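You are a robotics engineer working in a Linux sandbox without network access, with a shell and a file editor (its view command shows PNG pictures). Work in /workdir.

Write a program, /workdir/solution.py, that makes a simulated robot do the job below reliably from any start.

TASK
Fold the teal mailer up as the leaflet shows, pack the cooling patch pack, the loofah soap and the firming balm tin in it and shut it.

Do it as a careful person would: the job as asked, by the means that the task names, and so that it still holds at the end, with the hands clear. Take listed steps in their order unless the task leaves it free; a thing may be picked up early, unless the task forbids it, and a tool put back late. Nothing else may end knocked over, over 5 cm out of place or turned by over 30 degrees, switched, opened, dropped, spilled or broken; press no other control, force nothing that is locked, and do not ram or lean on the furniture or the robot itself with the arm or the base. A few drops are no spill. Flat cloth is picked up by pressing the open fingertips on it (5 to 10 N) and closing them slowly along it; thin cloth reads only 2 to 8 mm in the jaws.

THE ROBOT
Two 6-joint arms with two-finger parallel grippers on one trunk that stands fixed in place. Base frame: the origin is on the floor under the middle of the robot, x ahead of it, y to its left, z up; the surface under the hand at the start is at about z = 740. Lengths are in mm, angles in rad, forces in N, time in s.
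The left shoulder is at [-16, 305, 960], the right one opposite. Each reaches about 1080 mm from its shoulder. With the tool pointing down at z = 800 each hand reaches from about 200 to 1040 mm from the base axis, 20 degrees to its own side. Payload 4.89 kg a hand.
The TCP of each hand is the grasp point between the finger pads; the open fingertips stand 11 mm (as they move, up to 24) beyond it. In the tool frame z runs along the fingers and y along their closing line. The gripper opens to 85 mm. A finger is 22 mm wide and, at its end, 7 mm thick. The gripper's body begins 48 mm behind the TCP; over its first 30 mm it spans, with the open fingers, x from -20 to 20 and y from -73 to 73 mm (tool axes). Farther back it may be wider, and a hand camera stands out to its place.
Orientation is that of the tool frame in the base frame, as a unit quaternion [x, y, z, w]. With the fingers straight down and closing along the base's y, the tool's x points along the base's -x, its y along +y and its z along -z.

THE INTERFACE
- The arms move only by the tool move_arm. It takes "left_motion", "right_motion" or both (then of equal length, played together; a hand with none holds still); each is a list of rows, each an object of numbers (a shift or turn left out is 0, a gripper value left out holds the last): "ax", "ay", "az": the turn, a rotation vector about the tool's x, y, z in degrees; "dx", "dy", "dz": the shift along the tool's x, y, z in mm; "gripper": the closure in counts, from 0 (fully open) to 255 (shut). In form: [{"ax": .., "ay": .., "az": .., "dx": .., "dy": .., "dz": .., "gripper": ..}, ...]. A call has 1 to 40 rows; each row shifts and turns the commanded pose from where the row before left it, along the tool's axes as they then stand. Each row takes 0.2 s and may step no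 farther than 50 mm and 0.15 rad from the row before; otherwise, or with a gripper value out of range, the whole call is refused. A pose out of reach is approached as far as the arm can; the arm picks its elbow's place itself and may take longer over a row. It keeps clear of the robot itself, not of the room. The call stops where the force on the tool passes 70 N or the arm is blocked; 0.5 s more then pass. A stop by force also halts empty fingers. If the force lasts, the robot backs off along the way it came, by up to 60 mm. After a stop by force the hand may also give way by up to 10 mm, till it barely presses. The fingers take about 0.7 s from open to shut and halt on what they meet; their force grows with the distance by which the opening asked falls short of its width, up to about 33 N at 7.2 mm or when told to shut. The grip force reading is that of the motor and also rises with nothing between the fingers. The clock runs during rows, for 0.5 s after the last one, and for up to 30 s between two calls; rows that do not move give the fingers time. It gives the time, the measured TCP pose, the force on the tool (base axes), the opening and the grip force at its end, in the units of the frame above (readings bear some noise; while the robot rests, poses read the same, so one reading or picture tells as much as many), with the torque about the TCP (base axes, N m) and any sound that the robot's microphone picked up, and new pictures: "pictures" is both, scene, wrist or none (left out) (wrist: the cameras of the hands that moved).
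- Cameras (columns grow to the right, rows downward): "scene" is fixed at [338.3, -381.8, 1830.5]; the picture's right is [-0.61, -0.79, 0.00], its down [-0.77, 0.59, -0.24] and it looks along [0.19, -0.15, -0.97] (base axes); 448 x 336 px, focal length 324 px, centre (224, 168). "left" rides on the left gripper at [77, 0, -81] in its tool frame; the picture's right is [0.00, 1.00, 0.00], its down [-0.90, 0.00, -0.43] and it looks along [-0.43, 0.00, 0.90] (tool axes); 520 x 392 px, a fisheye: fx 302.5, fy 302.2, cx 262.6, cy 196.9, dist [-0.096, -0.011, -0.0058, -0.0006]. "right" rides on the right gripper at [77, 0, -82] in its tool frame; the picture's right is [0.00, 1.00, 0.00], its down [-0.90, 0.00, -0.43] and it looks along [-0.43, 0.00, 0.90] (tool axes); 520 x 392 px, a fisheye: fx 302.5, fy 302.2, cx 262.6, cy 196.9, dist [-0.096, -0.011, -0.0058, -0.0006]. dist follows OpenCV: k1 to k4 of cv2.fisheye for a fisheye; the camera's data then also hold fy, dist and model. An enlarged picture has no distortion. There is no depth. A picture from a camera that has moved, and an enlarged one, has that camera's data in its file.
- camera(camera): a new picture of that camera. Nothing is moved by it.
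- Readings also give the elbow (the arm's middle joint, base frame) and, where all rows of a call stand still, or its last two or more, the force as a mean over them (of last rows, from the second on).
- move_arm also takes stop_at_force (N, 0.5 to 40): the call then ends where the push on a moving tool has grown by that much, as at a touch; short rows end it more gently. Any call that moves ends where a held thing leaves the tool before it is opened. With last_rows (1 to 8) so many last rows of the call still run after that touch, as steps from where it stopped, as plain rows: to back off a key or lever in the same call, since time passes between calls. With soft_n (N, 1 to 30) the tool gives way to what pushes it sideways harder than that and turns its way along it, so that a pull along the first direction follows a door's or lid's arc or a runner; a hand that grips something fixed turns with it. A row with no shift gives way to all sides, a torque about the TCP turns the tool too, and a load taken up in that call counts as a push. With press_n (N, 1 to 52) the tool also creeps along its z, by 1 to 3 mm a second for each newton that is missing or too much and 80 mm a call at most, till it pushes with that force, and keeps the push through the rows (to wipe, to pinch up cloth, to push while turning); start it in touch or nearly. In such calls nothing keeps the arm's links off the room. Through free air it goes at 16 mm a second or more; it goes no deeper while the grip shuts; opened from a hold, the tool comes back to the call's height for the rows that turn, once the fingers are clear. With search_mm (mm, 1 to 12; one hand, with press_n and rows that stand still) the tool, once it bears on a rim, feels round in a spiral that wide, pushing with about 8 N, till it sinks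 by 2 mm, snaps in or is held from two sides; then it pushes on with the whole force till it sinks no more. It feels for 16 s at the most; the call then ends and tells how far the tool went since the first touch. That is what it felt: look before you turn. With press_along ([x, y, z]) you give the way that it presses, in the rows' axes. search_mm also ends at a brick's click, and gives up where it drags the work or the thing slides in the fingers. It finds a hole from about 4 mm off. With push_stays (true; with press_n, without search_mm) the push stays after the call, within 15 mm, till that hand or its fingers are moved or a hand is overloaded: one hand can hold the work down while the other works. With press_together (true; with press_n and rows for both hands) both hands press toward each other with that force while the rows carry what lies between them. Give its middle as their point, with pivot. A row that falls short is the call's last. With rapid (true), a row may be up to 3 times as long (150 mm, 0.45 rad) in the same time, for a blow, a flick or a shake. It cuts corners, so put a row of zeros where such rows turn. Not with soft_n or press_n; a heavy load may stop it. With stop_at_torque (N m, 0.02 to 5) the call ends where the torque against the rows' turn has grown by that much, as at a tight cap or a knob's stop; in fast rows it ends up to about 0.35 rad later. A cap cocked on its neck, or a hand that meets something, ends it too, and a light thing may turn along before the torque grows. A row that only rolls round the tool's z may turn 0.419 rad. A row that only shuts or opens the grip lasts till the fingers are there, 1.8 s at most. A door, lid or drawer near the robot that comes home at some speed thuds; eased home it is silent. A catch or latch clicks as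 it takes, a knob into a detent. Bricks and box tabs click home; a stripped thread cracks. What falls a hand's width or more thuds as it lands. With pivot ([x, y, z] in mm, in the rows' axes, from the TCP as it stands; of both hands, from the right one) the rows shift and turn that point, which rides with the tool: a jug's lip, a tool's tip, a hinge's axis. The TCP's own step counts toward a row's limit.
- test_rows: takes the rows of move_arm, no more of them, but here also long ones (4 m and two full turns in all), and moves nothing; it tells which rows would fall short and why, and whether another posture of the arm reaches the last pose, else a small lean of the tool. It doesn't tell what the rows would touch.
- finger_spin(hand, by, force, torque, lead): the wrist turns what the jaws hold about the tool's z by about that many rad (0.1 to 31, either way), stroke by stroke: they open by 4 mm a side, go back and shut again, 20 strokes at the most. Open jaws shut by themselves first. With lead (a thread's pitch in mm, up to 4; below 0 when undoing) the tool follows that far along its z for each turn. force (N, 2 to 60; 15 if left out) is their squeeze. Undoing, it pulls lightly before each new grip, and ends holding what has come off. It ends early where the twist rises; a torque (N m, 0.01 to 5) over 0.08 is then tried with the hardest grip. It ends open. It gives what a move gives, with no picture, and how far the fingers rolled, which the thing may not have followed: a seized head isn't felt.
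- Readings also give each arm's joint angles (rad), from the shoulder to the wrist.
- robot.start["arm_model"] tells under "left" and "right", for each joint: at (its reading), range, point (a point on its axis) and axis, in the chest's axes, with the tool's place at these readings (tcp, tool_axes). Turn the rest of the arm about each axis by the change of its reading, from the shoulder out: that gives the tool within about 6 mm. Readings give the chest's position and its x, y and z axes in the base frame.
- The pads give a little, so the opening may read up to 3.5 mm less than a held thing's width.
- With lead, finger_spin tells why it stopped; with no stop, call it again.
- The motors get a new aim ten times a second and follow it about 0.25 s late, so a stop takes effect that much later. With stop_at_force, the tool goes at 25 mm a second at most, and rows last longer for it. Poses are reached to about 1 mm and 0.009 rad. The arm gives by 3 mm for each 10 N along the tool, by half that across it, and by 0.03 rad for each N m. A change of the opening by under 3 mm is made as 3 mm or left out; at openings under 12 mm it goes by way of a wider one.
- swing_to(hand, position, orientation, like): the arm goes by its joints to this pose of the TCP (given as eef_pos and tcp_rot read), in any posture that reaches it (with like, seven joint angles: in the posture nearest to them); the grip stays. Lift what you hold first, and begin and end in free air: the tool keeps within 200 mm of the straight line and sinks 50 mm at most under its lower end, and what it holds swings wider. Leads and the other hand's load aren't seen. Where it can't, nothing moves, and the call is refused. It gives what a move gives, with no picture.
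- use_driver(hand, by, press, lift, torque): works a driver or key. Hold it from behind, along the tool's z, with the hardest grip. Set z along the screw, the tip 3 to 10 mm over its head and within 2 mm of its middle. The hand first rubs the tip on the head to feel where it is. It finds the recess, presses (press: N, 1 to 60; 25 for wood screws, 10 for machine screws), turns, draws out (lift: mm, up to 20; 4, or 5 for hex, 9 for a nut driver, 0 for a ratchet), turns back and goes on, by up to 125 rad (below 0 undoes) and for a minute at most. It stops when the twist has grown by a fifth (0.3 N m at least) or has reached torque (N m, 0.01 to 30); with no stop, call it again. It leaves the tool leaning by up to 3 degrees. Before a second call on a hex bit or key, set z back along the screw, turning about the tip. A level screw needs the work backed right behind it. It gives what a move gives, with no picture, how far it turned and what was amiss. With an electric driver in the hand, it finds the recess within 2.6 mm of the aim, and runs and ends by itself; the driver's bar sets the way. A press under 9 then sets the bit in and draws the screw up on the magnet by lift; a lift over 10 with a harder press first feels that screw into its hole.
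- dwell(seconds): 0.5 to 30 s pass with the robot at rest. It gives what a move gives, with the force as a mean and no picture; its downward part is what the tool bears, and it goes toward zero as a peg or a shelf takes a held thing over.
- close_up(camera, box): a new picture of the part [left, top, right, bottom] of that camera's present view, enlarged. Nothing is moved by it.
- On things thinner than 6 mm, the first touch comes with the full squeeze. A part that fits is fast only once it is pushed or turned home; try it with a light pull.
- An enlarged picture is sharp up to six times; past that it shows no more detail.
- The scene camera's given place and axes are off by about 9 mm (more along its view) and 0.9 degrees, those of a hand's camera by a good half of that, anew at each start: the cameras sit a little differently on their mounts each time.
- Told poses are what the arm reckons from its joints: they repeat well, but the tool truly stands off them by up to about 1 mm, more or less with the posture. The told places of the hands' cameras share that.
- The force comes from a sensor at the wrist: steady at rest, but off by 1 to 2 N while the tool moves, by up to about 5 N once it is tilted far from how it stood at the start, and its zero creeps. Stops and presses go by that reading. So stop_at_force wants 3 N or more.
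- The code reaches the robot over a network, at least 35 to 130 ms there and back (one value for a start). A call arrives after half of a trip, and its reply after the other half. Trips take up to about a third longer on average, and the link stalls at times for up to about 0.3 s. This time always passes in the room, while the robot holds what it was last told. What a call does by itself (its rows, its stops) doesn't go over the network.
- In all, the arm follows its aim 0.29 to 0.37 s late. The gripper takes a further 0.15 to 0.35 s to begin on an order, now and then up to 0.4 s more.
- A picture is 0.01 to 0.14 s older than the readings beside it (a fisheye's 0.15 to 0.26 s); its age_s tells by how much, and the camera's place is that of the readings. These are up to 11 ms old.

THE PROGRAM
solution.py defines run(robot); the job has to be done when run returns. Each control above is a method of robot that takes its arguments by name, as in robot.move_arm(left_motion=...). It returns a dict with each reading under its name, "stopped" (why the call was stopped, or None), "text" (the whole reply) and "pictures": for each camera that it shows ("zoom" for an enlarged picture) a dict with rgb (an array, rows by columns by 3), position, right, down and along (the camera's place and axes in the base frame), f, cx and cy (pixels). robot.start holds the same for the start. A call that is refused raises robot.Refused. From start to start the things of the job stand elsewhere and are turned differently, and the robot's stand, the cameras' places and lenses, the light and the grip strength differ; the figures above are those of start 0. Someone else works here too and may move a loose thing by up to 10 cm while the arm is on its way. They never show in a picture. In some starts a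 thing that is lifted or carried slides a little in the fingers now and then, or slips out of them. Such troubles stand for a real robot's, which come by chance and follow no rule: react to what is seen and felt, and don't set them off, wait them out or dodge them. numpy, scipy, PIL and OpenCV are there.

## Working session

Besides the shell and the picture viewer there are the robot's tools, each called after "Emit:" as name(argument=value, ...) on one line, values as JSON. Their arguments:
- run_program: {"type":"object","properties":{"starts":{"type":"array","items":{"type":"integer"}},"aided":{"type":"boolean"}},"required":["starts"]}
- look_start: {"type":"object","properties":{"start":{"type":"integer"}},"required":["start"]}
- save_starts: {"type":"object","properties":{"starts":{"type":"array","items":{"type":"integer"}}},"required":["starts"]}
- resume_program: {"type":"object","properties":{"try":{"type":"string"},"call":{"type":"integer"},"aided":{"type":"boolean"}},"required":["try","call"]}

Start 0 reads:
clock: 0.0
left_eef_pos: [556.0, -70.6, 1051.3]
left_tcp_rot: [0.0, 1.0, 0.0, 0.0]
left_wrist_force: [0.0, 0.0, 0.0]
left_wrist_torque: [0.0, 0.0, 0.0]
left_grip_width: 85.3
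left_grip_force: 0.0
left_joint angles: [0.586, 0.478, 0.0, 1.206, 1.684, 1.571, 0.588]
left_elbow: [219.0, 306.0, 1336.9]
right_eef_pos: [427.5, -520.5, 994.5]
right_tcp_rot: [0.0, 1.0, 0.0, 0.001]
right_wrist_force: [0.0, 0.0, 0.0]
right_wrist_torque: [0.0, 0.0, 0.0]
right_grip_width: 85.3
right_grip_force: 0.0
right_joint angles: [-0.628, -0.267, 0.0, 2.185, 1.918, 1.571, -0.628]
right_elbow: [-27.0, -348.0, 1370.0]
chest position: [-0.1, -0.1, 960.0]
chest axes: [[1.0, 0.0004, 0.0], [-0.0004, 1.0, 0.0], [0.0, 0.0, 1.0]]
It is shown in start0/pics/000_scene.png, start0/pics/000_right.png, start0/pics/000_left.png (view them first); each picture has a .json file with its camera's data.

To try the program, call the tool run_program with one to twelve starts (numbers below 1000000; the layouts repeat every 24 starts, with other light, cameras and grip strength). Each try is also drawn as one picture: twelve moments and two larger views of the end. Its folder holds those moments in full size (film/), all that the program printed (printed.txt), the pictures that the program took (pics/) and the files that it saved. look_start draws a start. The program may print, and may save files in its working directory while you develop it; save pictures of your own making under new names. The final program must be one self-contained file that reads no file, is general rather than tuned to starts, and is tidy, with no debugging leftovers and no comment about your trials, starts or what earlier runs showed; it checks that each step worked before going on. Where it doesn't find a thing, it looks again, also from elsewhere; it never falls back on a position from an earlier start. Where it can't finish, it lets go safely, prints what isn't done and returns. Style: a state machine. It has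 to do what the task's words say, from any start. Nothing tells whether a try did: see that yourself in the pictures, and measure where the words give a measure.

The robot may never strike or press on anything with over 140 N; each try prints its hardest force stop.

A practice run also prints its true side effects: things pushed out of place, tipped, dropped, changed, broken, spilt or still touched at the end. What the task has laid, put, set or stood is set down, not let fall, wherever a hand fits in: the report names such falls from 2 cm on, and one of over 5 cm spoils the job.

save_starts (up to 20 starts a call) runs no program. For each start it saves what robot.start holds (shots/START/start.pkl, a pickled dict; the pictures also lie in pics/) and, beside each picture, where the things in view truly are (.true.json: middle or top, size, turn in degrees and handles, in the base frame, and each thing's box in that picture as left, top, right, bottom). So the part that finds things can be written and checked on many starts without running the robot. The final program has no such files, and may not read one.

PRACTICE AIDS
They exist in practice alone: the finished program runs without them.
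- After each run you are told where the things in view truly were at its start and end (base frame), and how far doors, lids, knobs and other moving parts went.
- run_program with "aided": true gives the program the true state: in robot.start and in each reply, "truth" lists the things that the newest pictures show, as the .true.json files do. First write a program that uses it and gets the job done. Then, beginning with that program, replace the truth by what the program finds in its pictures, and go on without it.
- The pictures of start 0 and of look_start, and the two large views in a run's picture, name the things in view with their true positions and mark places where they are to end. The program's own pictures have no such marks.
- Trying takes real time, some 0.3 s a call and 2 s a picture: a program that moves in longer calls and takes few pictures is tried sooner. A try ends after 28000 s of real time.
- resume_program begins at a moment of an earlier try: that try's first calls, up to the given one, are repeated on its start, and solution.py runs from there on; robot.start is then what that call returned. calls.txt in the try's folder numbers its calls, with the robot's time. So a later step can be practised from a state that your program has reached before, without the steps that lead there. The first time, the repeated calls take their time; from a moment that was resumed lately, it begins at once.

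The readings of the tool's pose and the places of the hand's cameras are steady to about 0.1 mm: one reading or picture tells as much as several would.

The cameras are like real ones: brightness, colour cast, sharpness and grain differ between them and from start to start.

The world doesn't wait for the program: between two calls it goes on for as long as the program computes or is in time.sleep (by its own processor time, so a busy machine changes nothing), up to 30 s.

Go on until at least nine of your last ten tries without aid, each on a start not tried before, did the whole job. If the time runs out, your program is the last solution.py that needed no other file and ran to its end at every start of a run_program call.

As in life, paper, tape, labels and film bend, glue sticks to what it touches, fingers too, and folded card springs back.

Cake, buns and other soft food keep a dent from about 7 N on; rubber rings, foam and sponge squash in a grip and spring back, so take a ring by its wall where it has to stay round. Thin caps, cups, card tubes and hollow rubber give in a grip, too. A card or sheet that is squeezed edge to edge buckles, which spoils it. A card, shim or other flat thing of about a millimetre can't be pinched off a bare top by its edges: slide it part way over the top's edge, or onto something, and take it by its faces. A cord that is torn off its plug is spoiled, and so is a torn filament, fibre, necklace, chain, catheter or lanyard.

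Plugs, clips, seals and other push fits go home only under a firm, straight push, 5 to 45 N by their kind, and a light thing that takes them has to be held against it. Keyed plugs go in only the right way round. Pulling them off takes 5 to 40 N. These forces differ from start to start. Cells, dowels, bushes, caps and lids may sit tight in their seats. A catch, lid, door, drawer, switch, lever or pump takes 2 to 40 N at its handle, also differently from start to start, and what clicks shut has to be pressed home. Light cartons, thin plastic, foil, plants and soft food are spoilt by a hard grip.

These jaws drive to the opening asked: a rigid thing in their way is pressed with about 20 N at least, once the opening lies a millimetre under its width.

```bash
cd /workdir; ls -laR . | head -50; cat start0/pics/*.json; nproc; free -g; python3 -c "import numpy, scipy, cv2, PIL, sys; print(sys.version, numpy.__version__, scipy.__version__, cv2.__version__)"
```

```text
.:
total 16
drwxr-xr-x  4 agent agent 4096 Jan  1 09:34 .
drwxr-xr-x 22 root  root  4096 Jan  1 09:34 ..
drwxr-xr-x  2 agent agent 4096 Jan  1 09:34 pics
drwxr-xr-x  3 agent agent 4096 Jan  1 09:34 start0

./pics:
total 8
drwxr-xr-x 2 agent agent 4096 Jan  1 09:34 .
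drwxr-xr-x 4 agent agent 4096 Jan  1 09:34 ..

./start0:
total 12
drwxr-xr-x 3 agent agent 4096 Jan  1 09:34 .
drwxr-xr-x 4 agent agent 4096 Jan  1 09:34 ..
drwxr-xr-x 2 agent agent 4096 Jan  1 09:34 pics

./start0/pics:
total 836
drwxr-xr-x 2 agent agent   4096 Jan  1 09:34 .
drwxr-xr-x 3 agent agent   4096 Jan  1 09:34 ..
-rw-r--r-- 1 agent agent    270 Jan  1  1970 000_left.json
-rw-r--r-- 1 agent agent 251704 Jan  1  1970 000_left.png
-rw-r--r-- 1 agent agent    272 Jan  1  1970 000_right.json
-rw-r--r-- 1 agent agent 314212 Jan  1  1970 000_right.png
-rw-r--r-- 1 agent agent    198 Jan  1  1970 000_scene.json
-rw-r--r-- 1 agent agent 263864 Jan  1  1970 000_scene.png
{"position": [479.1, -70.7, 1132.3], "right": [-0.0005, 1.0, -0.0001], "down": [0.9029, 0.0006, 0.4298], "along": [0.4298, 0.0001, -0.903], "f": 302.5, "cx": 262.6, "cy": 196.9, "fy": 302.2, "dist": [-0.096, -0.011, -0.0058, -0.0006], "model": "fisheye", "age_s": 0.256}{"position": [349.6, -520.7, 1076.5], "right": [-0.0004, 1.0, -0.0001], "down": [0.9025, 0.0004, 0.4308], "along": [0.4308, 0.0001, -0.9025], "f": 302.5, "cx": 262.6, "cy": 196.9, "fy": 302.2, "dist": [-0.096, -0.011, -0.0058, -0.0006], "model": "fisheye", "age_s": 0.238}{"position": [338.3, -381.8, 1830.5], "right": [-0.6088, -0.7934, 0.0], "down": [-0.7696, 0.5906, -0.2427], "along": [0.1925, -0.1477, -0.9701], "f": 324.1, "cx": 224.0, "cy": 168.0, "age_s": 0.048}2
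               total        used        free      shared  buff/cache   available
Mem:               3           0           3           0           0           3
Swap:              0           0           0
3.13.15 (main, Aug  5 2026, 12:25:43) [GCC 15.3.0] 2.3.5 1.16.1 4.12.0
```

View /workdir/start0/pics/000_scene.png

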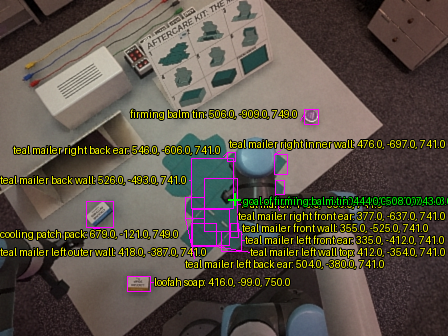

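View /workdir/start0/pics/000_right.png

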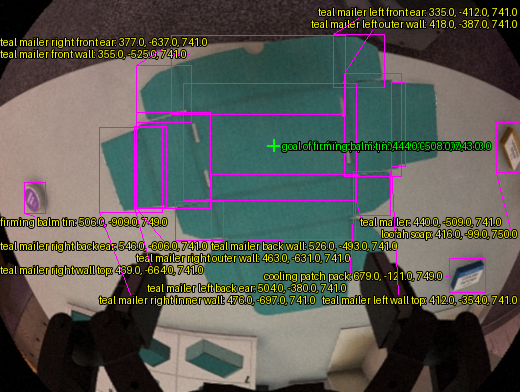

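View /workdir/start0/pics/000_left.png

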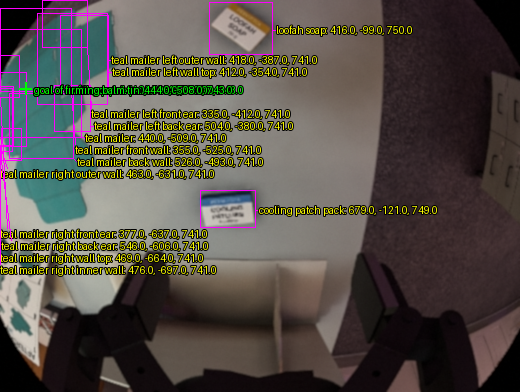

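Emit:
save_starts(starts=[0,1,2,3,4,5,6,7,8,9,10,11])

```text
shots/0: start.pkl, pics/000_scene.true.json, pics/000_right.true.json, pics/000_left.true.json
shots/1: start.pkl, pics/000_scene.true.json, pics/000_right.true.json, pics/000_left.true.json
shots/2: start.pkl, pics/000_scene.true.json, pics/000_right.true.json, pics/000_left.true.json
shots/3: start.pkl, pics/000_scene.true.json, pics/000_right.true.json, pics/000_left.true.json
shots/4: start.pkl, pics/000_scene.true.json, pics/000_right.true.json, pics/000_left.true.json
shots/5: start.pkl, pics/000_scene.true.json, pics/000_right.true.json, pics/000_left.true.json
shots/6: start.pkl, pics/000_scene.true.json, pics/000_right.true.json, pics/000_left.true.json
shots/7: start.pkl, pics/000_scene.true.json, pics/000_right.true.json, pics/000_left.true.json
shots/8: start.pkl, pics/000_scene.true.json, pics/000_right.true.json, pics/000_left.true.json
shots/9: start.pkl, pics/000_scene.true.json, pics/000_right.true.json, pics/000_left.true.json
shots/10: start.pkl, pics/000_scene.true.json, pics/000_right.true.json, pics/000_left.true.json
shots/11: start.pkl, pics/000_scene.true.json, pics/000_right.true.json, pics/000_left.true.json
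```

```bash
cd /workdir; ls -R shots | head -40; cat shots/0/pics/*right*.true.json | python3 -m json.tool | head -400
```

```text
shots:
0
1
10
11
2
3
4
5
6
7
8
9

shots/0:
pics
start.pkl

shots/0/pics:
000_left.json
000_left.png
000_left.true.json
000_right.json
000_right.png
000_right.true.json
000_scene.json
000_scene.png
000_scene.true.json

shots/1:
pics
start.pkl

shots/1/pics:
000_left.json
000_left.png
000_left.true.json
000_right.json
000_right.png
000_right.true.json
{
    "time_s": 0.0,
    "things": [
        {
            "name": "teal mailer",
            "centre": [
                440.0,
                -509.0,
                741.0
            ],
            "size": [
                186.0,
                113.0,
                3.0
            ],
            "yaw": -79.0,
            "tilt": 0,
            "foot_top_z": [
                740.0,
                743.0
            ],
            "box": [
                183,
                83,
                356,
                200
            ]
        },
        {
            "name": "cooling patch pack",
            "centre": [
                679.0,
                -121.0,
                749.0
            ],
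            "size": [
                75.0,
                46.0,
                18.0
            ],
            "yaw": 96.0,
            "tilt": 0,
            "foot_top_z": [
                740.0,
                758.0
            ],
            "box": [
                449,
                258,
                485,
                292
            ]
        },
        {
            "name": "teal mailer inside",
            "top": [
                444.0,
                -508.0,
                743.0
            ],
            "size": [
                142.0,
                86.0
            ],
            "yaw": -79.0
        },
        {
            "name": "loofah soap",
            "centre": [
                416.0,
                -99.0,
                750.0
            ],
            "size": [
                66.0,
                44.0,
                20.0
            ],
            "yaw": 50.0,
            "tilt": 0,
            "foot_top_z": [
                740.0,
                760.0
            ],
            "box": [
                496,
                122,
                524,
                172
            ]
        },
        {
            "name": "firming balm tin",
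            "centre": [
                506.0,
                -909.0,
                749.0
            ],
            "size": [
                49.0,
                49.0,
                19.0
            ],
            "yaw": 130.0,
            "tilt": 0,
            "foot_top_z": [
                740.0,
                759.0
            ],
            "box": [
                24,
                182,
                45,
                213
            ]
        },
        {
            "name": "teal mailer front wall",
            "centre": [
                355.0,
                -525.0,
                741.0
            ],
            "moves": "turns",
            "axis": [
                -0.18,
                0.98,
                0.0
            ],
            "pivot": [
                385.0,
                -519.0,
                741.0
            ],
            "now": 0.0,
            "shut_open": [
                90.0,
                0.0
            ],
            "box": [
                171,
                35,
                345,
                114
            ]
        },
        {
            "name": "teal mailer back wall",
            "centre": [
                526.0,
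                -493.0,
                741.0
            ],
            "moves": "turns",
            "axis": [
                0.18,
                -0.98,
                0.0
            ],
            "pivot": [
                496.0,
                -498.0,
                741.0
            ],
            "now": -0.0,
            "shut_open": [
                90.0,
                0.0
            ],
            "box": [
                211,
                174,
                355,
                239
            ]
        },
        {
            "name": "teal mailer right outer wall",
            "centre": [
                463.0,
                -631.0,
                741.0
            ],
            "moves": "turns",
            "axis": [
                -0.98,
                -0.18,
                0.0
            ],
            "pivot": [
                458.0,
                -601.0,
                741.0
            ],
            "now": -0.0,
            "shut_open": [
                90.0,
                0.0
            ],
            "box": [
                136,
                112,
                210,
                208
            ]
        },
        {
            "name": "teal mailer right front ear",
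            "centre": [
                377.0,
                -637.0,
                741.0
            ],
            "handles": [
                [
                    385.0,
                    -656.0,
                    741.0
                ]
            ],
            "moves": "turns",
            "axis": [
                -0.98,
                -0.18,
                0.0
            ],
            "pivot": [
                371.0,
                -613.0,
                741.0
            ],
            "now": -0.0,
            "shut_open": [
                90.0,
                0.0
            ],
            "box": [
                136,
                65,
                191,
                122
            ]
        },
        {
            "name": "teal mailer left outer wall",
            "centre": [
                418.0,
                -387.0,
                741.0
            ],
            "moves": "turns",
            "axis": [
                0.98,
                0.18,
                0.0
            ],
            "pivot": [
                423.0,
                -417.0,
                741.0
            ],
            "now": -0.0,
            "shut_open": [
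                90.0,
                0.0
            ],
            "box": [
                344,
                73,
                401,
                176
            ]
        },
        {
            "name": "teal mailer left front ear",
            "centre": [
                335.0,
                -412.0,
                741.0
            ],
            "handles": [
                [
                    335.0,
                    -392.0,
                    741.0
                ]
            ],
            "moves": "turns",
            "axis": [
                0.98,
                0.18,
                0.0
            ],
            "pivot": [
                338.0,
                -437.0,
                741.0
            ],
            "now": -0.0,
            "shut_open": [
                90.0,
                0.0
            ],
            "box": [
                333,
                34,
                384,
                87
            ]
        },
        {
            "name": "teal mailer right back ear",
            "centre": [
                546.0,
                -606.0,
                741.0
            ],
            "handles": [
                [
                    546.0,
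                    -626.0,
                    741.0
                ]
            ],
            "moves": "turns",
            "axis": [
                -0.98,
                -0.18,
                0.0
            ],
            "pivot": [
                543.0,
                -581.0,
                741.0
            ],
            "now": 0.0,
            "shut_open": [
                90.0,
                0.0
            ],
            "box": [
                175,
                201,
                223,
                240
            ]
        },
        {
            "name": "teal mailer right wall top",
            "centre": [
                469.0,
                -664.0,
                741.0
            ],
            "moves": "turns",
            "axis": [
                -0.98,
                -0.18,
                0.0
            ],
            "pivot": [
                469.0,
                -660.0,
                741.0
            ],
            "now": 0.0,
            "shut_open": [
                90.0,
                0.0
            ],
            "box": [
                134,
                126,
                166,
                207
            ]
        },
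        {
            "name": "teal mailer left back ear",
            "centre": [
                504.0,
                -380.0,
                741.0
            ],
            "handles": [
                [
                    496.0,
                    -362.0,
                    741.0
                ]
            ],
            "moves": "turns",
            "axis": [
                0.98,
                0.18,
                0.0
            ],
            "pivot": [
                510.0,
                -404.0,
```

```bash
cd /workdir; python3 - <<'E'
import json,glob,pickle
for s in range(12):
    T={}
    for f in glob.glob(f'shots/{s}/pics/*.true.json'):
        for t in json.load(open(f))['things']:
            t.pop('box',None); T[t['name']]=t
    print('==',s)
    for k,t in T.items():
        if s==0 or 'moves' not in t: print(json.dumps(t))
d=pickle.load(open('shots/0/start.pkl','rb'))
for k,v in d.items():
    if k!='pictures': print(k, v)
print({k:{a:(b if a!='rgb' else b.shape) for a,b in v.items()} for k,v in d['pictures'].items()})
E
python3 - <<'E'
from PIL import Image
for cam in ['scene']:
    W=Image.new('RGB',(448*4,336*3))
    for s in range(12):
        W.paste(Image.open(f'/workdir/shots/{s}/pics/000_{cam}.png'),((s%4)*448,(s//4)*336))
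    W.save(f'/tmp/m_{cam}.png')
E
```

```text
== 0
{"name": "teal mailer", "centre": [440.0, -509.0, 741.0], "size": [186.0, 113.0, 3.0], "yaw": -79.0, "tilt": 0, "foot_top_z": [740.0, 743.0]}
{"name": "cooling patch pack", "centre": [679.0, -121.0, 749.0], "size": [75.0, 46.0, 18.0], "yaw": 96.0, "tilt": 0, "foot_top_z": [740.0, 758.0]}
{"name": "teal mailer inside", "top": [444.0, -508.0, 743.0], "size": [142.0, 86.0], "yaw": -79.0}
{"name": "loofah soap", "centre": [416.0, -99.0, 750.0], "size": [66.0, 44.0, 20.0], "yaw": 50.0, "tilt": 0, "foot_top_z": [740.0, 760.0]}
{"name": "firming balm tin", "centre": [506.0, -909.0, 749.0], "size": [49.0, 49.0, 19.0], "yaw": 130.0, "tilt": 0, "foot_top_z": [740.0, 759.0]}
{"name": "teal mailer front wall", "centre": [355.0, -525.0, 741.0], "moves": "turns", "axis": [-0.18, 0.98, 0.0], "pivot": [385.0, -519.0, 741.0], "now": 0.0, "shut_open": [90.0, 0.0]}
{"name": "teal mailer back wall", "centre": [526.0, -493.0, 741.0], "moves": "turns", "axis": [0.18, -0.98, 0.0], "pivot": [496.0, -498.0, 741.0], "now": -0.0, "shut_open": [90.0, 0.0]}
{"name": "teal mailer right outer wall", "centre": [463.0, -631.0, 741.0], "moves": "turns", "axis": [-0.98, -0.18, 0.0], "pivot": [458.0, -601.0, 741.0], "now": -0.0, "shut_open": [90.0, 0.0]}
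{"name": "teal mailer right front ear", "centre": [377.0, -637.0, 741.0], "handles": [[385.0, -656.0, 741.0]], "moves": "turns", "axis": [-0.98, -0.18, 0.0], "pivot": [371.0, -613.0, 741.0], "now": -0.0, "shut_open": [90.0, 0.0]}
{"name": "teal mailer left outer wall", "centre": [418.0, -387.0, 741.0], "moves": "turns", "axis": [0.98, 0.18, 0.0], "pivot": [423.0, -417.0, 741.0], "now": -0.0, "shut_open": [90.0, 0.0]}
{"name": "teal mailer left front ear", "centre": [335.0, -412.0, 741.0], "handles": [[335.0, -392.0, 741.0]], "moves": "turns", "axis": [0.98, 0.18, 0.0], "pivot": [338.0, -437.0, 741.0], "now": -0.0, "shut_open": [90.0, 0.0]}
{"name": "teal mailer right back ear", "centre": [546.0, -606.0, 741.0], "handles": [[546.0, -626.0, 741.0]], "moves": "turns", "axis": [-0.98, -0.18, 0.0], "pivot": [543.0, -581.0, 741.0], "now": 0.0, "shut_open": [90.0, 0.0]}
{"name": "teal mailer right wall top", "centre": [469.0, -664.0, 741.0], "moves": "turns", "axis": [-0.98, -0.18, 0.0], "pivot": [469.0, -660.0, 741.0], "now": 0.0, "shut_open": [90.0, 0.0]}
{"name": "teal mailer left back ear", "centre": [504.0, -380.0, 741.0], "handles": [[496.0, -362.0, 741.0]], "moves": "turns", "axis": [0.98, 0.18, 0.0], "pivot": [510.0, -404.0, 741.0], "now": 0.0, "shut_open": [90.0, 0.0]}
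{"name": "teal mailer left wall top", "centre": [412.0, -354.0, 741.0], "moves": "turns", "axis": [0.98, 0.18, 0.0], "pivot": [412.0, -357.0, 741.0], "now": 0.0, "shut_open": [90.0, 0.0]}
{"name": "teal mailer right inner wall", "centre": [476.0, -697.0, 741.0], "handles": [[480.0, -719.0, 741.0]], "moves": "turns", "axis": [-0.98, -0.18, 0.0], "pivot": [470.0, -667.0, 741.0], "now": 0.0, "shut_open": [90.0, 0.0]}
== 1
{"name": "teal mailer", "centre": [770.0, -36.0, 741.0], "size": [186.0, 113.0, 3.0], "yaw": -39.0, "tilt": 0, "foot_top_z": [740.0, 743.0]}
{"name": "cooling patch pack", "centre": [673.0, 277.0, 749.0], "size": [75.0, 46.0, 18.0], "yaw": 142.0, "tilt": 0, "foot_top_z": [740.0, 758.0]}
{"name": "teal mailer inside", "top": [772.0, -33.0, 743.0], "size": [142.0, 86.0], "yaw": -39.0}
{"name": "loofah soap", "centre": [496.0, 221.0, 750.0], "size": [66.0, 44.0, 20.0], "yaw": -152.0, "tilt": 0, "foot_top_z": [740.0, 760.0]}
{"name": "firming balm tin", "centre": [1045.0, -287.0, 749.0], "size": [49.0, 49.0, 19.0], "yaw": -103.0, "tilt": 0, "foot_top_z": [740.0, 759.0]}
{"name": "wiring chart", "centre": [839.0, 457.0, 873.0], "size": [420.0, 173.0, 265.0], "yaw": 135.0, "tilt": 0, "foot_top_z": [740.0, 1005.0]}
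== 2
{"name": "teal mailer", "centre": [591.0, -465.0, 741.0], "size": [186.0, 113.0, 3.0], "yaw": -75.0, "tilt": 0, "foot_top_z": [740.0, 743.0]}
{"name": "cooling patch pack", "centre": [679.0, -155.0, 749.0], "size": [75.0, 46.0, 18.0], "yaw": -106.0, "tilt": 0, "foot_top_z": [740.0, 758.0]}
{"name": "teal mailer inside", "top": [595.0, -464.0, 743.0], "size": [142.0, 86.0], "yaw": -75.0}
{"name": "loofah soap", "centre": [515.0, -193.0, 750.0], "size": [66.0, 44.0, 20.0], "yaw": -62.0, "tilt": 0, "foot_top_z": [740.0, 760.0]}
{"name": "firming balm tin", "centre": [757.0, -728.0, 749.0], "size": [49.0, 49.0, 19.0], "yaw": -37.0, "tilt": 0, "foot_top_z": [740.0, 759.0]}
== 3
{"name": "teal mailer", "centre": [766.0, -60.0, 741.0], "size": [186.0, 113.0, 3.0], "yaw": -154.0, "tilt": 0, "foot_top_z": [740.0, 743.0]}
{"name": "cooling patch pack", "centre": [610.0, 188.0, 749.0], "size": [75.0, 46.0, 18.0], "yaw": -83.0, "tilt": 0, "foot_top_z": [740.0, 758.0]}
{"name": "teal mailer inside", "top": [768.0, -64.0, 743.0], "size": [142.0, 86.0], "yaw": -154.0}
{"name": "loofah soap", "centre": [520.0, 115.0, 750.0], "size": [66.0, 44.0, 20.0], "yaw": 171.0, "tilt": 0, "foot_top_z": [740.0, 760.0]}
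{"name": "firming balm tin", "centre": [1009.0, -318.0, 749.0], "size": [49.0, 49.0, 19.0], "yaw": 73.0, "tilt": 0, "foot_top_z": [740.0, 759.0]}
{"name": "wiring chart", "centre": [803.0, 351.0, 873.0], "size": [420.0, 173.0, 265.0], "yaw": 135.0, "tilt": 0, "foot_top_z": [740.0, 1005.0]}
== 4
{"name": "teal mailer", "centre": [508.0, -613.0, 741.0], "size": [186.0, 113.0, 3.0], "yaw": -76.0, "tilt": 0, "foot_top_z": [740.0, 743.0]}
{"name": "cooling patch pack", "centre": [625.0, -136.0, 749.0], "size": [75.0, 46.0, 18.0], "yaw": -6.0, "tilt": 0, "foot_top_z": [740.0, 758.0]}
{"name": "teal mailer inside", "top": [512.0, -612.0, 743.0], "size": [142.0, 86.0], "yaw": -76.0}
{"name": "loofah soap", "centre": [499.0, -265.0, 750.0], "size": [66.0, 44.0, 20.0], "yaw": 148.0, "tilt": 0, "foot_top_z": [740.0, 760.0]}
{"name": "firming balm tin", "centre": [677.0, -863.0, 749.0], "size": [49.0, 49.0, 19.0], "yaw": 173.0, "tilt": 0, "foot_top_z": [740.0, 759.0]}
== 5
{"name": "teal mailer", "centre": [716.0, -102.0, 741.0], "size": [186.0, 113.0, 3.0], "yaw": -31.0, "tilt": 0, "foot_top_z": [740.0, 743.0]}
{"name": "cooling patch pack", "centre": [667.0, 309.0, 749.0], "size": [75.0, 46.0, 18.0], "yaw": 125.0, "tilt": 0, "foot_top_z": [740.0, 758.0]}
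{"name": "teal mailer inside", "top": [718.0, -99.0, 743.0], "size": [142.0, 86.0], "yaw": -31.0}
{"name": "loofah soap", "centre": [408.0, 146.0, 750.0], "size": [66.0, 44.0, 20.0], "yaw": -165.0, "tilt": 0, "foot_top_z": [740.0, 760.0]}
{"name": "firming balm tin", "centre": [907.0, -301.0, 749.0], "size": [49.0, 49.0, 19.0], "yaw": -60.0, "tilt": 0, "foot_top_z": [740.0, 759.0]}
== 6
{"name": "teal mailer", "centre": [433.0, -486.0, 741.0], "size": [186.0, 113.0, 3.0], "yaw": -82.0, "tilt": 0, "foot_top_z": [740.0, 743.0]}
{"name": "cooling patch pack", "centre": [690.0, -102.0, 749.0], "size": [75.0, 46.0, 18.0], "yaw": -7.0, "tilt": 0, "foot_top_z": [740.0, 758.0]}
{"name": "teal mailer inside", "top": [437.0, -485.0, 743.0], "size": [142.0, 86.0], "yaw": -82.0}
{"name": "loofah soap", "centre": [647.0, -301.0, 750.0], "size": [66.0, 44.0, 20.0], "yaw": -37.0, "tilt": 0, "foot_top_z": [740.0, 760.0]}
{"name": "firming balm tin", "centre": [466.0, -779.0, 749.0], "size": [49.0, 49.0, 19.0], "yaw": -27.0, "tilt": 0, "foot_top_z": [740.0, 759.0]}
== 7
{"name": "teal mailer", "centre": [750.0, -44.0, 741.0], "size": [186.0, 113.0, 3.0], "yaw": -28.0, "tilt": 0, "foot_top_z": [740.0, 743.0]}
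{"name": "cooling patch pack", "centre": [482.0, 116.0, 749.0], "size": [75.0, 46.0, 18.0], "yaw": 15.0, "tilt": 0, "foot_top_z": [740.0, 758.0]}
{"name": "teal mailer inside", "top": [752.0, -40.0, 743.0], "size": [142.0, 86.0], "yaw": -28.0}
{"name": "loofah soap", "centre": [565.0, 183.0, 750.0], "size": [66.0, 44.0, 20.0], "yaw": -149.0, "tilt": 0, "foot_top_z": [740.0, 760.0]}
{"name": "firming balm tin", "centre": [881.0, -237.0, 749.0], "size": [49.0, 49.0, 19.0], "yaw": -90.0, "tilt": 0, "foot_top_z": [740.0, 759.0]}
{"name": "wiring chart", "centre": [768.0, 457.0, 873.0], "size": [420.0, 173.0, 265.0], "yaw": 135.0, "tilt": 0, "foot_top_z": [740.0, 1005.0]}
== 8
{"name": "teal mailer", "centre": [699.0, -79.0, 741.0], "size": [186.0, 113.0, 3.0], "yaw": -70.0, "tilt": 0, "foot_top_z": [740.0, 743.0]}
{"name": "cooling patch pack", "centre": [443.0, 31.0, 749.0], "size": [75.0, 46.0, 18.0], "yaw": 168.0, "tilt": 0, "foot_top_z": [740.0, 758.0]}
{"name": "teal mailer inside", "top": [702.0, -78.0, 743.0], "size": [142.0, 86.0], "yaw": -70.0}
{"name": "loofah soap", "centre": [526.0, 103.0, 750.0], "size": [66.0, 44.0, 20.0], "yaw": -8.0, "tilt": 0, "foot_top_z": [740.0, 760.0]}
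{"name": "firming balm tin", "centre": [1029.0, -105.0, 749.0], "size": [49.0, 49.0, 19.0], "yaw": 91.0, "tilt": 0, "foot_top_z": [740.0, 759.0]}
{"name": "wiring chart", "centre": [768.0, 386.0, 873.0], "size": [420.0, 173.0, 265.0], "yaw": 135.0, "tilt": 0, "foot_top_z": [740.0, 1005.0]}
== 9
{"name": "teal mailer", "centre": [734.0, 91.0, 741.0], "size": [186.0, 113.0, 3.0], "yaw": -19.0, "tilt": 0, "foot_top_z": [740.0, 743.0]}
{"name": "cooling patch pack", "centre": [563.0, 356.0, 749.0], "size": [75.0, 46.0, 18.0], "yaw": 53.0, "tilt": 0, "foot_top_z": [740.0, 758.0]}
{"name": "teal mailer inside", "top": [735.0, 94.0, 743.0], "size": [142.0, 86.0], "yaw": -19.0}
{"name": "loofah soap", "centre": [419.0, 309.0, 750.0], "size": [66.0, 44.0, 20.0], "yaw": -97.0, "tilt": 0, "foot_top_z": [740.0, 760.0]}
{"name": "firming balm tin", "centre": [1046.0, -174.0, 749.0], "size": [49.0, 49.0, 19.0], "yaw": 58.0, "tilt": 0, "foot_top_z": [740.0, 759.0]}
{"name": "wiring chart", "centre": [768.0, 598.0, 873.0], "size": [420.0, 173.0, 265.0], "yaw": 135.0, "tilt": 0, "foot_top_z": [740.0, 1005.0]}
== 10
{"name": "teal mailer", "centre": [748.0, -1.0, 741.0], "size": [186.0, 113.0, 3.0], "yaw": -46.0, "tilt": 0, "foot_top_z": [740.0, 743.0]}
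{"name": "cooling patch pack", "centre": [499.0, 368.0, 749.0], "size": [75.0, 46.0, 18.0], "yaw": 53.0, "tilt": 0, "foot_top_z": [740.0, 758.0]}
{"name": "teal mailer inside", "top": [750.0, 2.0, 743.0], "size": [142.0, 86.0], "yaw": -46.0}
{"name": "loofah soap", "centre": [519.0, 220.0, 750.0], "size": [66.0, 44.0, 20.0], "yaw": -122.0, "tilt": 0, "foot_top_z": [740.0, 760.0]}
{"name": "firming balm tin", "centre": [1021.0, -157.0, 749.0], "size": [49.0, 49.0, 19.0], "yaw": -144.0, "tilt": 0, "foot_top_z": [740.0, 759.0]}
{"name": "wiring chart", "centre": [768.0, 528.0, 873.0], "size": [420.0, 173.0, 265.0], "yaw": 135.0, "tilt": 0, "foot_top_z": [740.0, 1005.0]}
== 11
{"name": "teal mailer", "centre": [461.0, -473.0, 741.0], "size": [186.0, 113.0, 3.0], "yaw": -110.0, "tilt": 0, "foot_top_z": [740.0, 743.0]}
{"name": "cooling patch pack", "centre": [688.0, -303.0, 749.0], "size": [75.0, 46.0, 18.0], "yaw": 27.0, "tilt": 0, "foot_top_z": [740.0, 758.0]}
{"name": "teal mailer inside", "top": [464.0, -475.0, 743.0], "size": [142.0, 86.0], "yaw": -110.0}
{"name": "loofah soap", "centre": [417.0, -131.0, 750.0], "size": [66.0, 44.0, 20.0], "yaw": 8.0, "tilt": 0, "foot_top_z": [740.0, 760.0]}
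{"name": "firming balm tin", "centre": [496.0, -883.0, 749.0], "size": [49.0, 49.0, 19.0], "yaw": 127.0, "tilt": 0, "foot_top_z": [740.0, 759.0]}
stopped None
text clock: 0.0
left_eef_pos: [556.0, -70.6, 1051.3]
left_tcp_rot: [0.0, 1.0, 0.0, 0.0]
left_wrist_force: [0.0, 0.0, 0.0]
left_wrist_torque: [0.0, 0.0, 0.0]
left_grip_width: 85.3
left_grip_force: 0.0
left_joint angles: [0.586, 0.478, 0.0, 1.206, 1.684, 1.571, 0.588]
left_elbow: [219.0, 306.0, 1336.9]
right_eef_pos: [427.5, -520.5, 994.5]
right_tcp_rot: [0.0, 1.0, 0.0, 0.001]
right_wrist_force: [0.0, 0.0, 0.0]
right_wrist_torque: [0.0, 0.0, 0.0]
right_grip_width: 85.3
right_grip_force: 0.0
right_joint angles: [-0.628, -0.267, 0.0, 2.185, 1.918, 1.571, -0.628]
right_elbow: [-27.0, -348.0, 1370.0]
chest position: [-0.1, -0.1, 960.0]
chest axes: [[1.0, 0.0004, 0.0], [-0.0004, 1.0, 0.0], [0.0, 0.0, 1.0]]
clock 0.0
left_eef_pos [556.0, -70.6, 1051.3]
left_tcp_rot [0.0, 1.0, 0.0, 0.0]
left_wrist_force [0.0, 0.0, 0.0]
left_wrist_torque [0.0, 0.0, 0.0]
left_grip_width 85.3
left_grip_force 0.0
left_joint angles [0.586, 0.478, 0.0, 1.206, 1.684, 1.571, 0.588]
left_elbow [219.0, 306.0, 1336.9]
right_eef_pos [427.5, -520.5, 994.5]
right_tcp_rot [0.0, 1.0, 0.0, 0.001]
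right_wrist_force [0.0, 0.0, 0.0]
right_wrist_torque [0.0, 0.0, 0.0]
right_grip_width 85.3
right_grip_force 0.0
right_joint angles [-0.628, -0.267, 0.0, 2.185, 1.918, 1.571, -0.628]
right_elbow [-27.0, -348.0, 1370.0]
chest position [-0.1, -0.1, 960.0]
chest axes [[1.0, 0.0004, 0.0], [-0.0004, 1.0, 0.0], [0.0, 0.0, 1.0]]
arm_model {'left': {'at': [0.5873, 0.4777, 0.0, 1.2062, 1.68372, 1.57062, 0.58765], 'range': [[-2.96706, 2.96706], [-1.65806, 1.95477], [0.0, 0.0], [0.03491, 2.86234], [-1.15192, 4.76475], [-2.96706, 2.96706], [-3.05433, 3.05433]], 'point': [[60.0, 420.0, 0.0], [-16.5, 305.1, 0.0], [-16.5, 305.1, 0.0], [218.8, 305.9, 377.4], [543.0, 90.1, 333.2], [472.7, -15.6, 333.2], [555.9, -71.0, 233.2]], 'axis': [[0.0, 0.0, -1.0], [0.5541, 0.8325, 0.0], [0.0, 0.0, 0.0], [0.5541, 0.8325, 0.0], [-0.5541, -0.8325, 0.0], [0.8325, -0.5541, -0.0001], [0.0001, 0.0001, 1.0]], 'slides': [False, False, False, False, False, False, False], 'tcp': [555.9, -71.0, 91.2], 'tool_axes': [[-1.0, -0.0004, 0.0001], [-0.0004, 1.0, -0.0001], [-0.0001, -0.0001, -1.0]]}, 'right': {'at': [-0.62762, -0.26756, 0.0, 2.18568, 1.91881, 1.57027, -0.62797], 'range': [[-2.96706, 2.96706], [-1.65806, 1.95477], [0.0, 0.0], [0.03491, 2.86234], [-1.15192, 4.76475], [-2.96706, 2.96706], [-3.05433, 3.05433]], 'point': [[60.0, -420.0, 0.0], [141.0, -308.3, 0.0], [141.0, -308.3, 0.0], [-26.9, -348.3, 409.9], [271.5, -564.8, 276.5], [346.1, -462.0, 276.5], [427.1, -520.7, 176.5]], 'axis': [[0.0, 0.0, 1.0], [0.5873, 0.8094, 0.0], [0.0, 0.0, 0.0], [0.5873, 0.8094, 0.0], [-0.5873, -0.8094, 0.0], [-0.8094, 0.5873, -0.0008], [0.001, 0.0, -1.0]], 'slides': [False, False, False, False, False, False, False], 'tcp': [427.2, -520.7, 34.5], 'tool_axes': [[-1.0, -0.0002, -0.001], [-0.0002, 1.0, 0.0], [0.001, 0.0, -1.0]]}}
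{'scene': {'position': array([ 338.3, -381.8, 1830.5]), 'right': array([-0.6088, -0.7934,  0.    ]), 'down': array([-0.7696,  0.5906, -0.2427]), 'along': array([ 0.1925, -0.1477, -0.9701]), 'f': 324.1, 'cx': 224.0, 'cy': 168.0, 'age_s': 0.048, 'rgb': (336, 448, 3)}, 'right': {'position': array([ 349.6, -520.7, 1076.5]), 'right': array([-4.e-04,  1.e+00, -1.e-04]), 'down': array([9.025e-01, 4.000e-04, 4.308e-01]), 'along': array([ 4.308e-01,  1.000e-04, -9.025e-01]), 'f': 302.5, 'cx': 262.6, 'cy': 196.9, 'fy': 302.2, 'dist': array([-0.096 , -0.011 , -0.0058, -0.0006]), 'model': 'fisheye', 'age_s': 0.238, 'rgb': (392, 520, 3)}, 'left': {'position': array([ 479.1,  -70.7, 1132.3]), 'right': array([-5.e-04,  1.e+00, -1.e-04]), 'down': array([9.029e-01, 6.000e-04, 4.298e-01]), 'along': array([ 4.298e-01,  1.000e-04, -9.030e-01]), 'f': 302.5, 'cx': 262.6, 'cy': 196.9, 'fy': 302.2, 'dist': array([-0.096 , -0.011 , -0.0058, -0.0006]), 'model': 'fisheye', 'age_s': 0.256, 'rgb': (392, 520, 3)}}
```

View /tmp/m_scene.png

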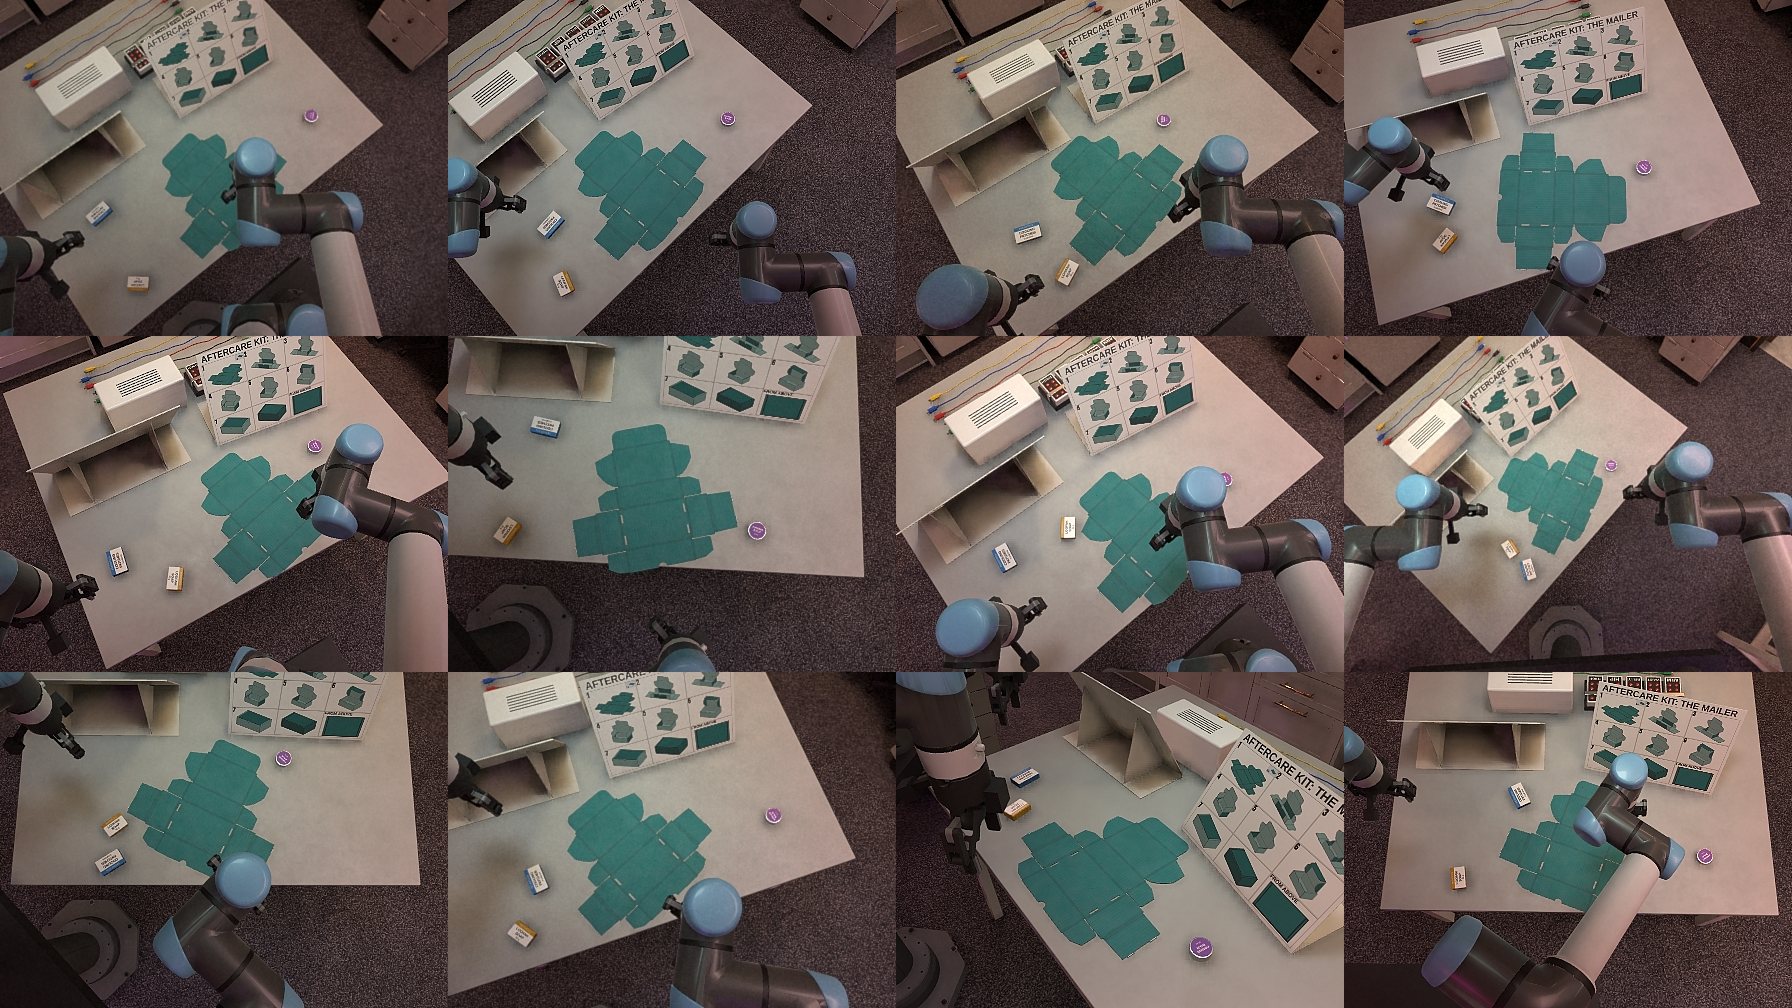

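Emit:
save_starts(starts=[12,13,14,15,16,17,18,19,20,21,22,23])

```text
shots/12: start.pkl, pics/000_scene.true.json, pics/000_right.true.json, pics/000_left.true.json
shots/13: start.pkl, pics/000_scene.true.json, pics/000_right.true.json, pics/000_left.true.json
shots/14: start.pkl, pics/000_scene.true.json, pics/000_right.true.json, pics/000_left.true.json
shots/15: start.pkl, pics/000_scene.true.json, pics/000_right.true.json, pics/000_left.true.json
shots/16: start.pkl, pics/000_scene.true.json, pics/000_right.true.json, pics/000_left.true.json
shots/17: start.pkl, pics/000_scene.true.json, pics/000_right.true.json, pics/000_left.true.json
shots/18: start.pkl, pics/000_scene.true.json, pics/000_right.true.json, pics/000_left.true.json
shots/19: start.pkl, pics/000_scene.true.json, pics/000_right.true.json, pics/000_left.true.json
shots/20: start.pkl, pics/000_scene.true.json, pics/000_right.true.json, pics/000_left.true.json
shots/21: start.pkl, pics/000_scene.true.json, pics/000_right.true.json, pics/000_left.true.json
shots/22: start.pkl, pics/000_scene.true.json, pics/000_right.true.json, pics/000_left.true.json
shots/23: start.pkl, pics/000_scene.true.json, pics/000_right.true.json, pics/000_left.true.json
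```

```bash
cd /workdir; cat > solution.py <<'E'
import numpy as np, json
from PIL import Image
def run(robot):
    print(json.dumps(robot.start.get('truth'),indent=0)[:200])
    for t in robot.start['truth']: print(json.dumps(t))
    for i,box in enumerate([[150,0,320,128],[160,5,240,65],[230,5,310,65],[160,40,240,100],[230,40,310,100],[170,70,250,130],[230,65,310,125],[140,125,300,275]]):
        r=robot.close_up(camera='scene',box=box)
        print({k:(v if k!='rgb' else v.shape) for k,v in r['pictures']['zoom'].items()})
E
python3 - <<'E'
from PIL import Image
for cam in ['scene']:
    W=Image.new('RGB',(448*4,336*3))
    for s in range(12):
        W.paste(Image.open(f'/workdir/shots/{s+12}/pics/000_{cam}.png'),((s%4)*448,(s//4)*336))
    W.save(f'/tmp/m_{cam}.png')
E
```

```text
(no output)
```

Emit:
run_program(starts=[3], aided=true)

```text
start 3: the program ran to its end; ended at 0 s after 8 calls; force stops 0; side effects: none; picture: runs/003_start3/film.png
truly, at the start (base frame, mm): teal mailer middle [766.0, -60.0, 741.0], turned -154.0 degrees; cooling patch pack middle [610.0, 188.0, 749.0], turned -83.0 degrees; teal mailer inside top [768.0, -64.0, 743.0], turned -154.0 degrees; loofah soap middle [520.0, 115.0, 750.0], turned 171.0 degrees; firming balm tin middle [1009.0, -318.0, 749.0], turned 73.0 degrees; teal mailer front wall middle [727.0, 17.0, 741.0], turned to 0.0 degrees (shut 90.0, open 0.0); wiring chart middle [803.0, 351.0, 873.0], turned 135.0 degrees; teal mailer right front ear middle [625.0, -35.0, 741.0], turned to -0.0 degrees (shut 90.0, open 0.0); teal mailer left front ear middle [830.0, 68.0, 741.0], turned to -0.0 degrees (shut 90.0, open 0.0); teal mailer right inner wall middle [595.0, -145.0, 741.0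], turned to 0.0 degrees (shut 90.0, open 0.0); teal mailer right back ear middle [701.0, -188.0, 741.0], turned to 0.0 degrees (shut 90.0, open 0.0); teal mailer right outer wall middle [655.0, -115.0, 741.0], turned to -0.0 degrees (shut 90.0, open 0.0); teal mailer right wall top middle [625.0, -131.0, 741.0], turned to 0.0 degrees (shut 90.0, open 0.0); teal mailer right lid wing middle [750.0, -262.0, 741.0], turned to 0.0 degrees (shut 90.0, open 0.0); teal mailer left outer wall middle [877.0, -5.0, 741.0], turned to -0.0 degrees (shut 90.0, open 0.0); teal mailer left wall top middle [907.0, 10.0, 741.0], turned to 0.0 degrees (shut 90.0, open 0.0)
truly, at the end (base frame, mm): teal mailer middle [766.0, -60.0, 741.0], turned -154.0 degrees; cooling patch pack middle [610.0, 188.0, 749.0], turned -83.0 degrees; teal mailer inside top [768.0, -64.0, 743.0], turned -154.0 degrees; loofah soap middle [520.0, 115.0, 750.0], turned 171.0 degrees; firming balm tin middle [1009.0, -318.0, 749.0], turned 73.0 degrees; teal mailer front wall middle [727.0, 17.0, 741.0], turned to 0.0 degrees (shut 90.0, open 0.0); wiring chart middle [803.0, 351.0, 873.0], turned 135.0 degrees; teal mailer right front ear middle [625.0, -35.0, 741.0], turned to -0.0 degrees (shut 90.0, open 0.0); teal mailer left front ear middle [830.0, 68.0, 741.0], turned to -0.0 degrees (shut 90.0, open 0.0); teal mailer right inner wall middle [595.0, -145.0, 741.0], turned to 0.0 degrees (shut 90.0, open 0.0); teal mailer right back ear middle [701.0, -188.0, 741.0], turned to 0.0 degrees (shut 90.0, open 0.0); teal mailer right outer wall middle [655.0, -115.0, 741.0], turned to -0.0 degrees (shut 90.0, open 0.0); teal mailer right wall top middle [625.0, -131.0, 741.0], turned to 0.0 degrees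 (shut 90.0, open 0.0); teal mailer right lid wing middle [750.0, -262.0, 741.0], turned to 0.0 degrees (shut 90.0, open 0.0); teal mailer left outer wall middle [877.0, -5.0, 741.0], turned to -0.0 degrees (shut 90.0, open 0.0); teal mailer left wall top middle [907.0, 10.0, 741.0], turned to 0.0 degrees (shut 90.0, open 0.0)
truly, parts that move: teal mailer front wall turns from 90 (shut) to 0 (open) degrees: 0 at the start, 0 to 0 on the way, 0 at the end; teal mailer right front ear turns from 90 (shut) to 0 (open) degrees: -0 at the start, -0 to -0 on the way, -0 at the end; teal mailer left front ear turns from 90 (shut) to 0 (open) degrees: -0 at the start, -0 to -0 on the way, -0 at the end; teal mailer right inner wall turns from 90 (shut) to 0 (open) degrees: 0 at the start, 0 to 0 on the way, 0 at the end; teal mailer right back ear turns from 90 (shut) to 0 (open) degrees: 0 at the start, 0 to 0 on the way, 0 at the end; teal mailer right outer wall turns from 90 (shut) to 0 (open) degrees: -0 at the start, -0 to -0 on the way, -0 at the end; teal mailer right wall top turns from 90 (shut) to 0 (open) degrees: 0 at the start, 0 to 0 on the way, 0 at the end; teal mailer right lid wing turns from 90 (shut) to 0 (open) degrees: 0 at the start, 0 to 0 on the way, 0 at the end
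], "pivot": [769.0, -250.0, 741.0], "now": 0.0, "shut_open": [90.0, 0.0]}
{"name": "teal mailer left outer wall", "centre": [877.0, -5.0, 741.0], "moves": "turns", "axis": [0.45, -0.89, 0.0], "pivot": [849.0, -18.0, 741.0], "now": -0.0, "shut_open": [90.0, 0.0]}
{"name": "teal mailer left wall top", "centre": [907.0, 10.0, 741.0], "moves": "turns", "axis": [0.45, -0.89, 0.0], "pivot": [904.0, 9.0, 741.0], "now": 0.0, "shut_open": [90.0, 0.0]}
{'position': array([ 438.1, -325.3, 2125.4]), 'right': array([ 0.4677, -0.8839,  0.    ]), 'down': array([-0.8278, -0.438 , -0.3507]), 'along': array([ 0.31  ,  0.164 , -0.9365]), 'f': 1211.6, 'cx': 195.1, 'cy': 441.0, 'age_s': 0.07, 'rgb': (336, 448, 3)}
{'position': array([ 438.1, -325.3, 2125.4]), 'right': array([ 0.4677, -0.8839,  0.    ]), 'down': array([-0.8278, -0.438 , -0.3507]), 'along': array([ 0.31  ,  0.164 , -0.9365]), 'f': 2584.8, 'cx': 358.4, 'cy': 912.8, 'age_s': 0.11, 'rgb': (336, 448, 3)}
{'position': array([ 438.1, -325.3, 2125.4]), 'right': array([ 0.4677, -0.8839,  0.    ]), 'down': array([-0.8278, -0.438 , -0.3507]), 'along': array([ 0.31  ,  0.164 , -0.9365]), 'f': 2584.8, 'cx': -33.6, 'cy': 912.8, 'age_s': 0.084, 'rgb': (336, 448, 3)}
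{'position': array([ 438.1, -325.3, 2125.4]), 'right': array([ 0.4677, -0.8839,  0.    ]), 'down': array([-0.8278, -0.438 , -0.3507]), 'along': array([ 0.31  ,  0.164 , -0.9365]), 'f': 2584.8, 'cx': 358.4, 'cy': 716.8, 'age_s': 0.067, 'rgb': (336, 448, 3)}
{'position': array([ 438.1, -325.3, 2125.4]), 'right': array([ 0.4677, -0.8839,  0.    ]), 'down': array([-0.8278, -0.438 , -0.3507]), 'along': array([ 0.31  ,  0.164 , -0.9365]), 'f': 2584.8, 'cx': -33.6, 'cy': 716.8, 'age_s': 0.107, 'rgb': (336, 448, 3)}
{'position': array([ 438.1, -325.3, 2125.4]), 'right': array([ 0.4677, -0.8839,  0.    ]), 'down': array([-0.8278, -0.438 , -0.3507]), 'along': array([ 0.31  ,  0.164 , -0.9365]), 'f': 2584.8, 'cx': 302.4, 'cy': 548.8, 'age_s': 0.101, 'rgb': (336, 448, 3)}
{'position': array([ 438.1, -325.3, 2125.4]), 'right': array([ 0.4677, -0.8839,  0.    ]), 'down': array([-0.8278, -0.438 , -0.3507]), 'along': array([ 0.31  ,  0.164 , -0.9365]), 'f': 2584.8, 'cx': -33.6, 'cy': 576.8, 'age_s': 0.084, 'rgb': (336, 448, 3)}
{'position': array([ 438.1, -325.3, 2125.4]), 'right': array([ 0.4677, -0.8839,  0.    ]), 'down': array([-0.8278, -0.438 , -0.3507]), 'along': array([ 0.31  ,  0.164 , -0.9365]), 'f': 1033.9, 'cx': 233.0, 'cy': 96.3, 'age_s': 0.124, 'rgb': (336, 448, 3)}
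```

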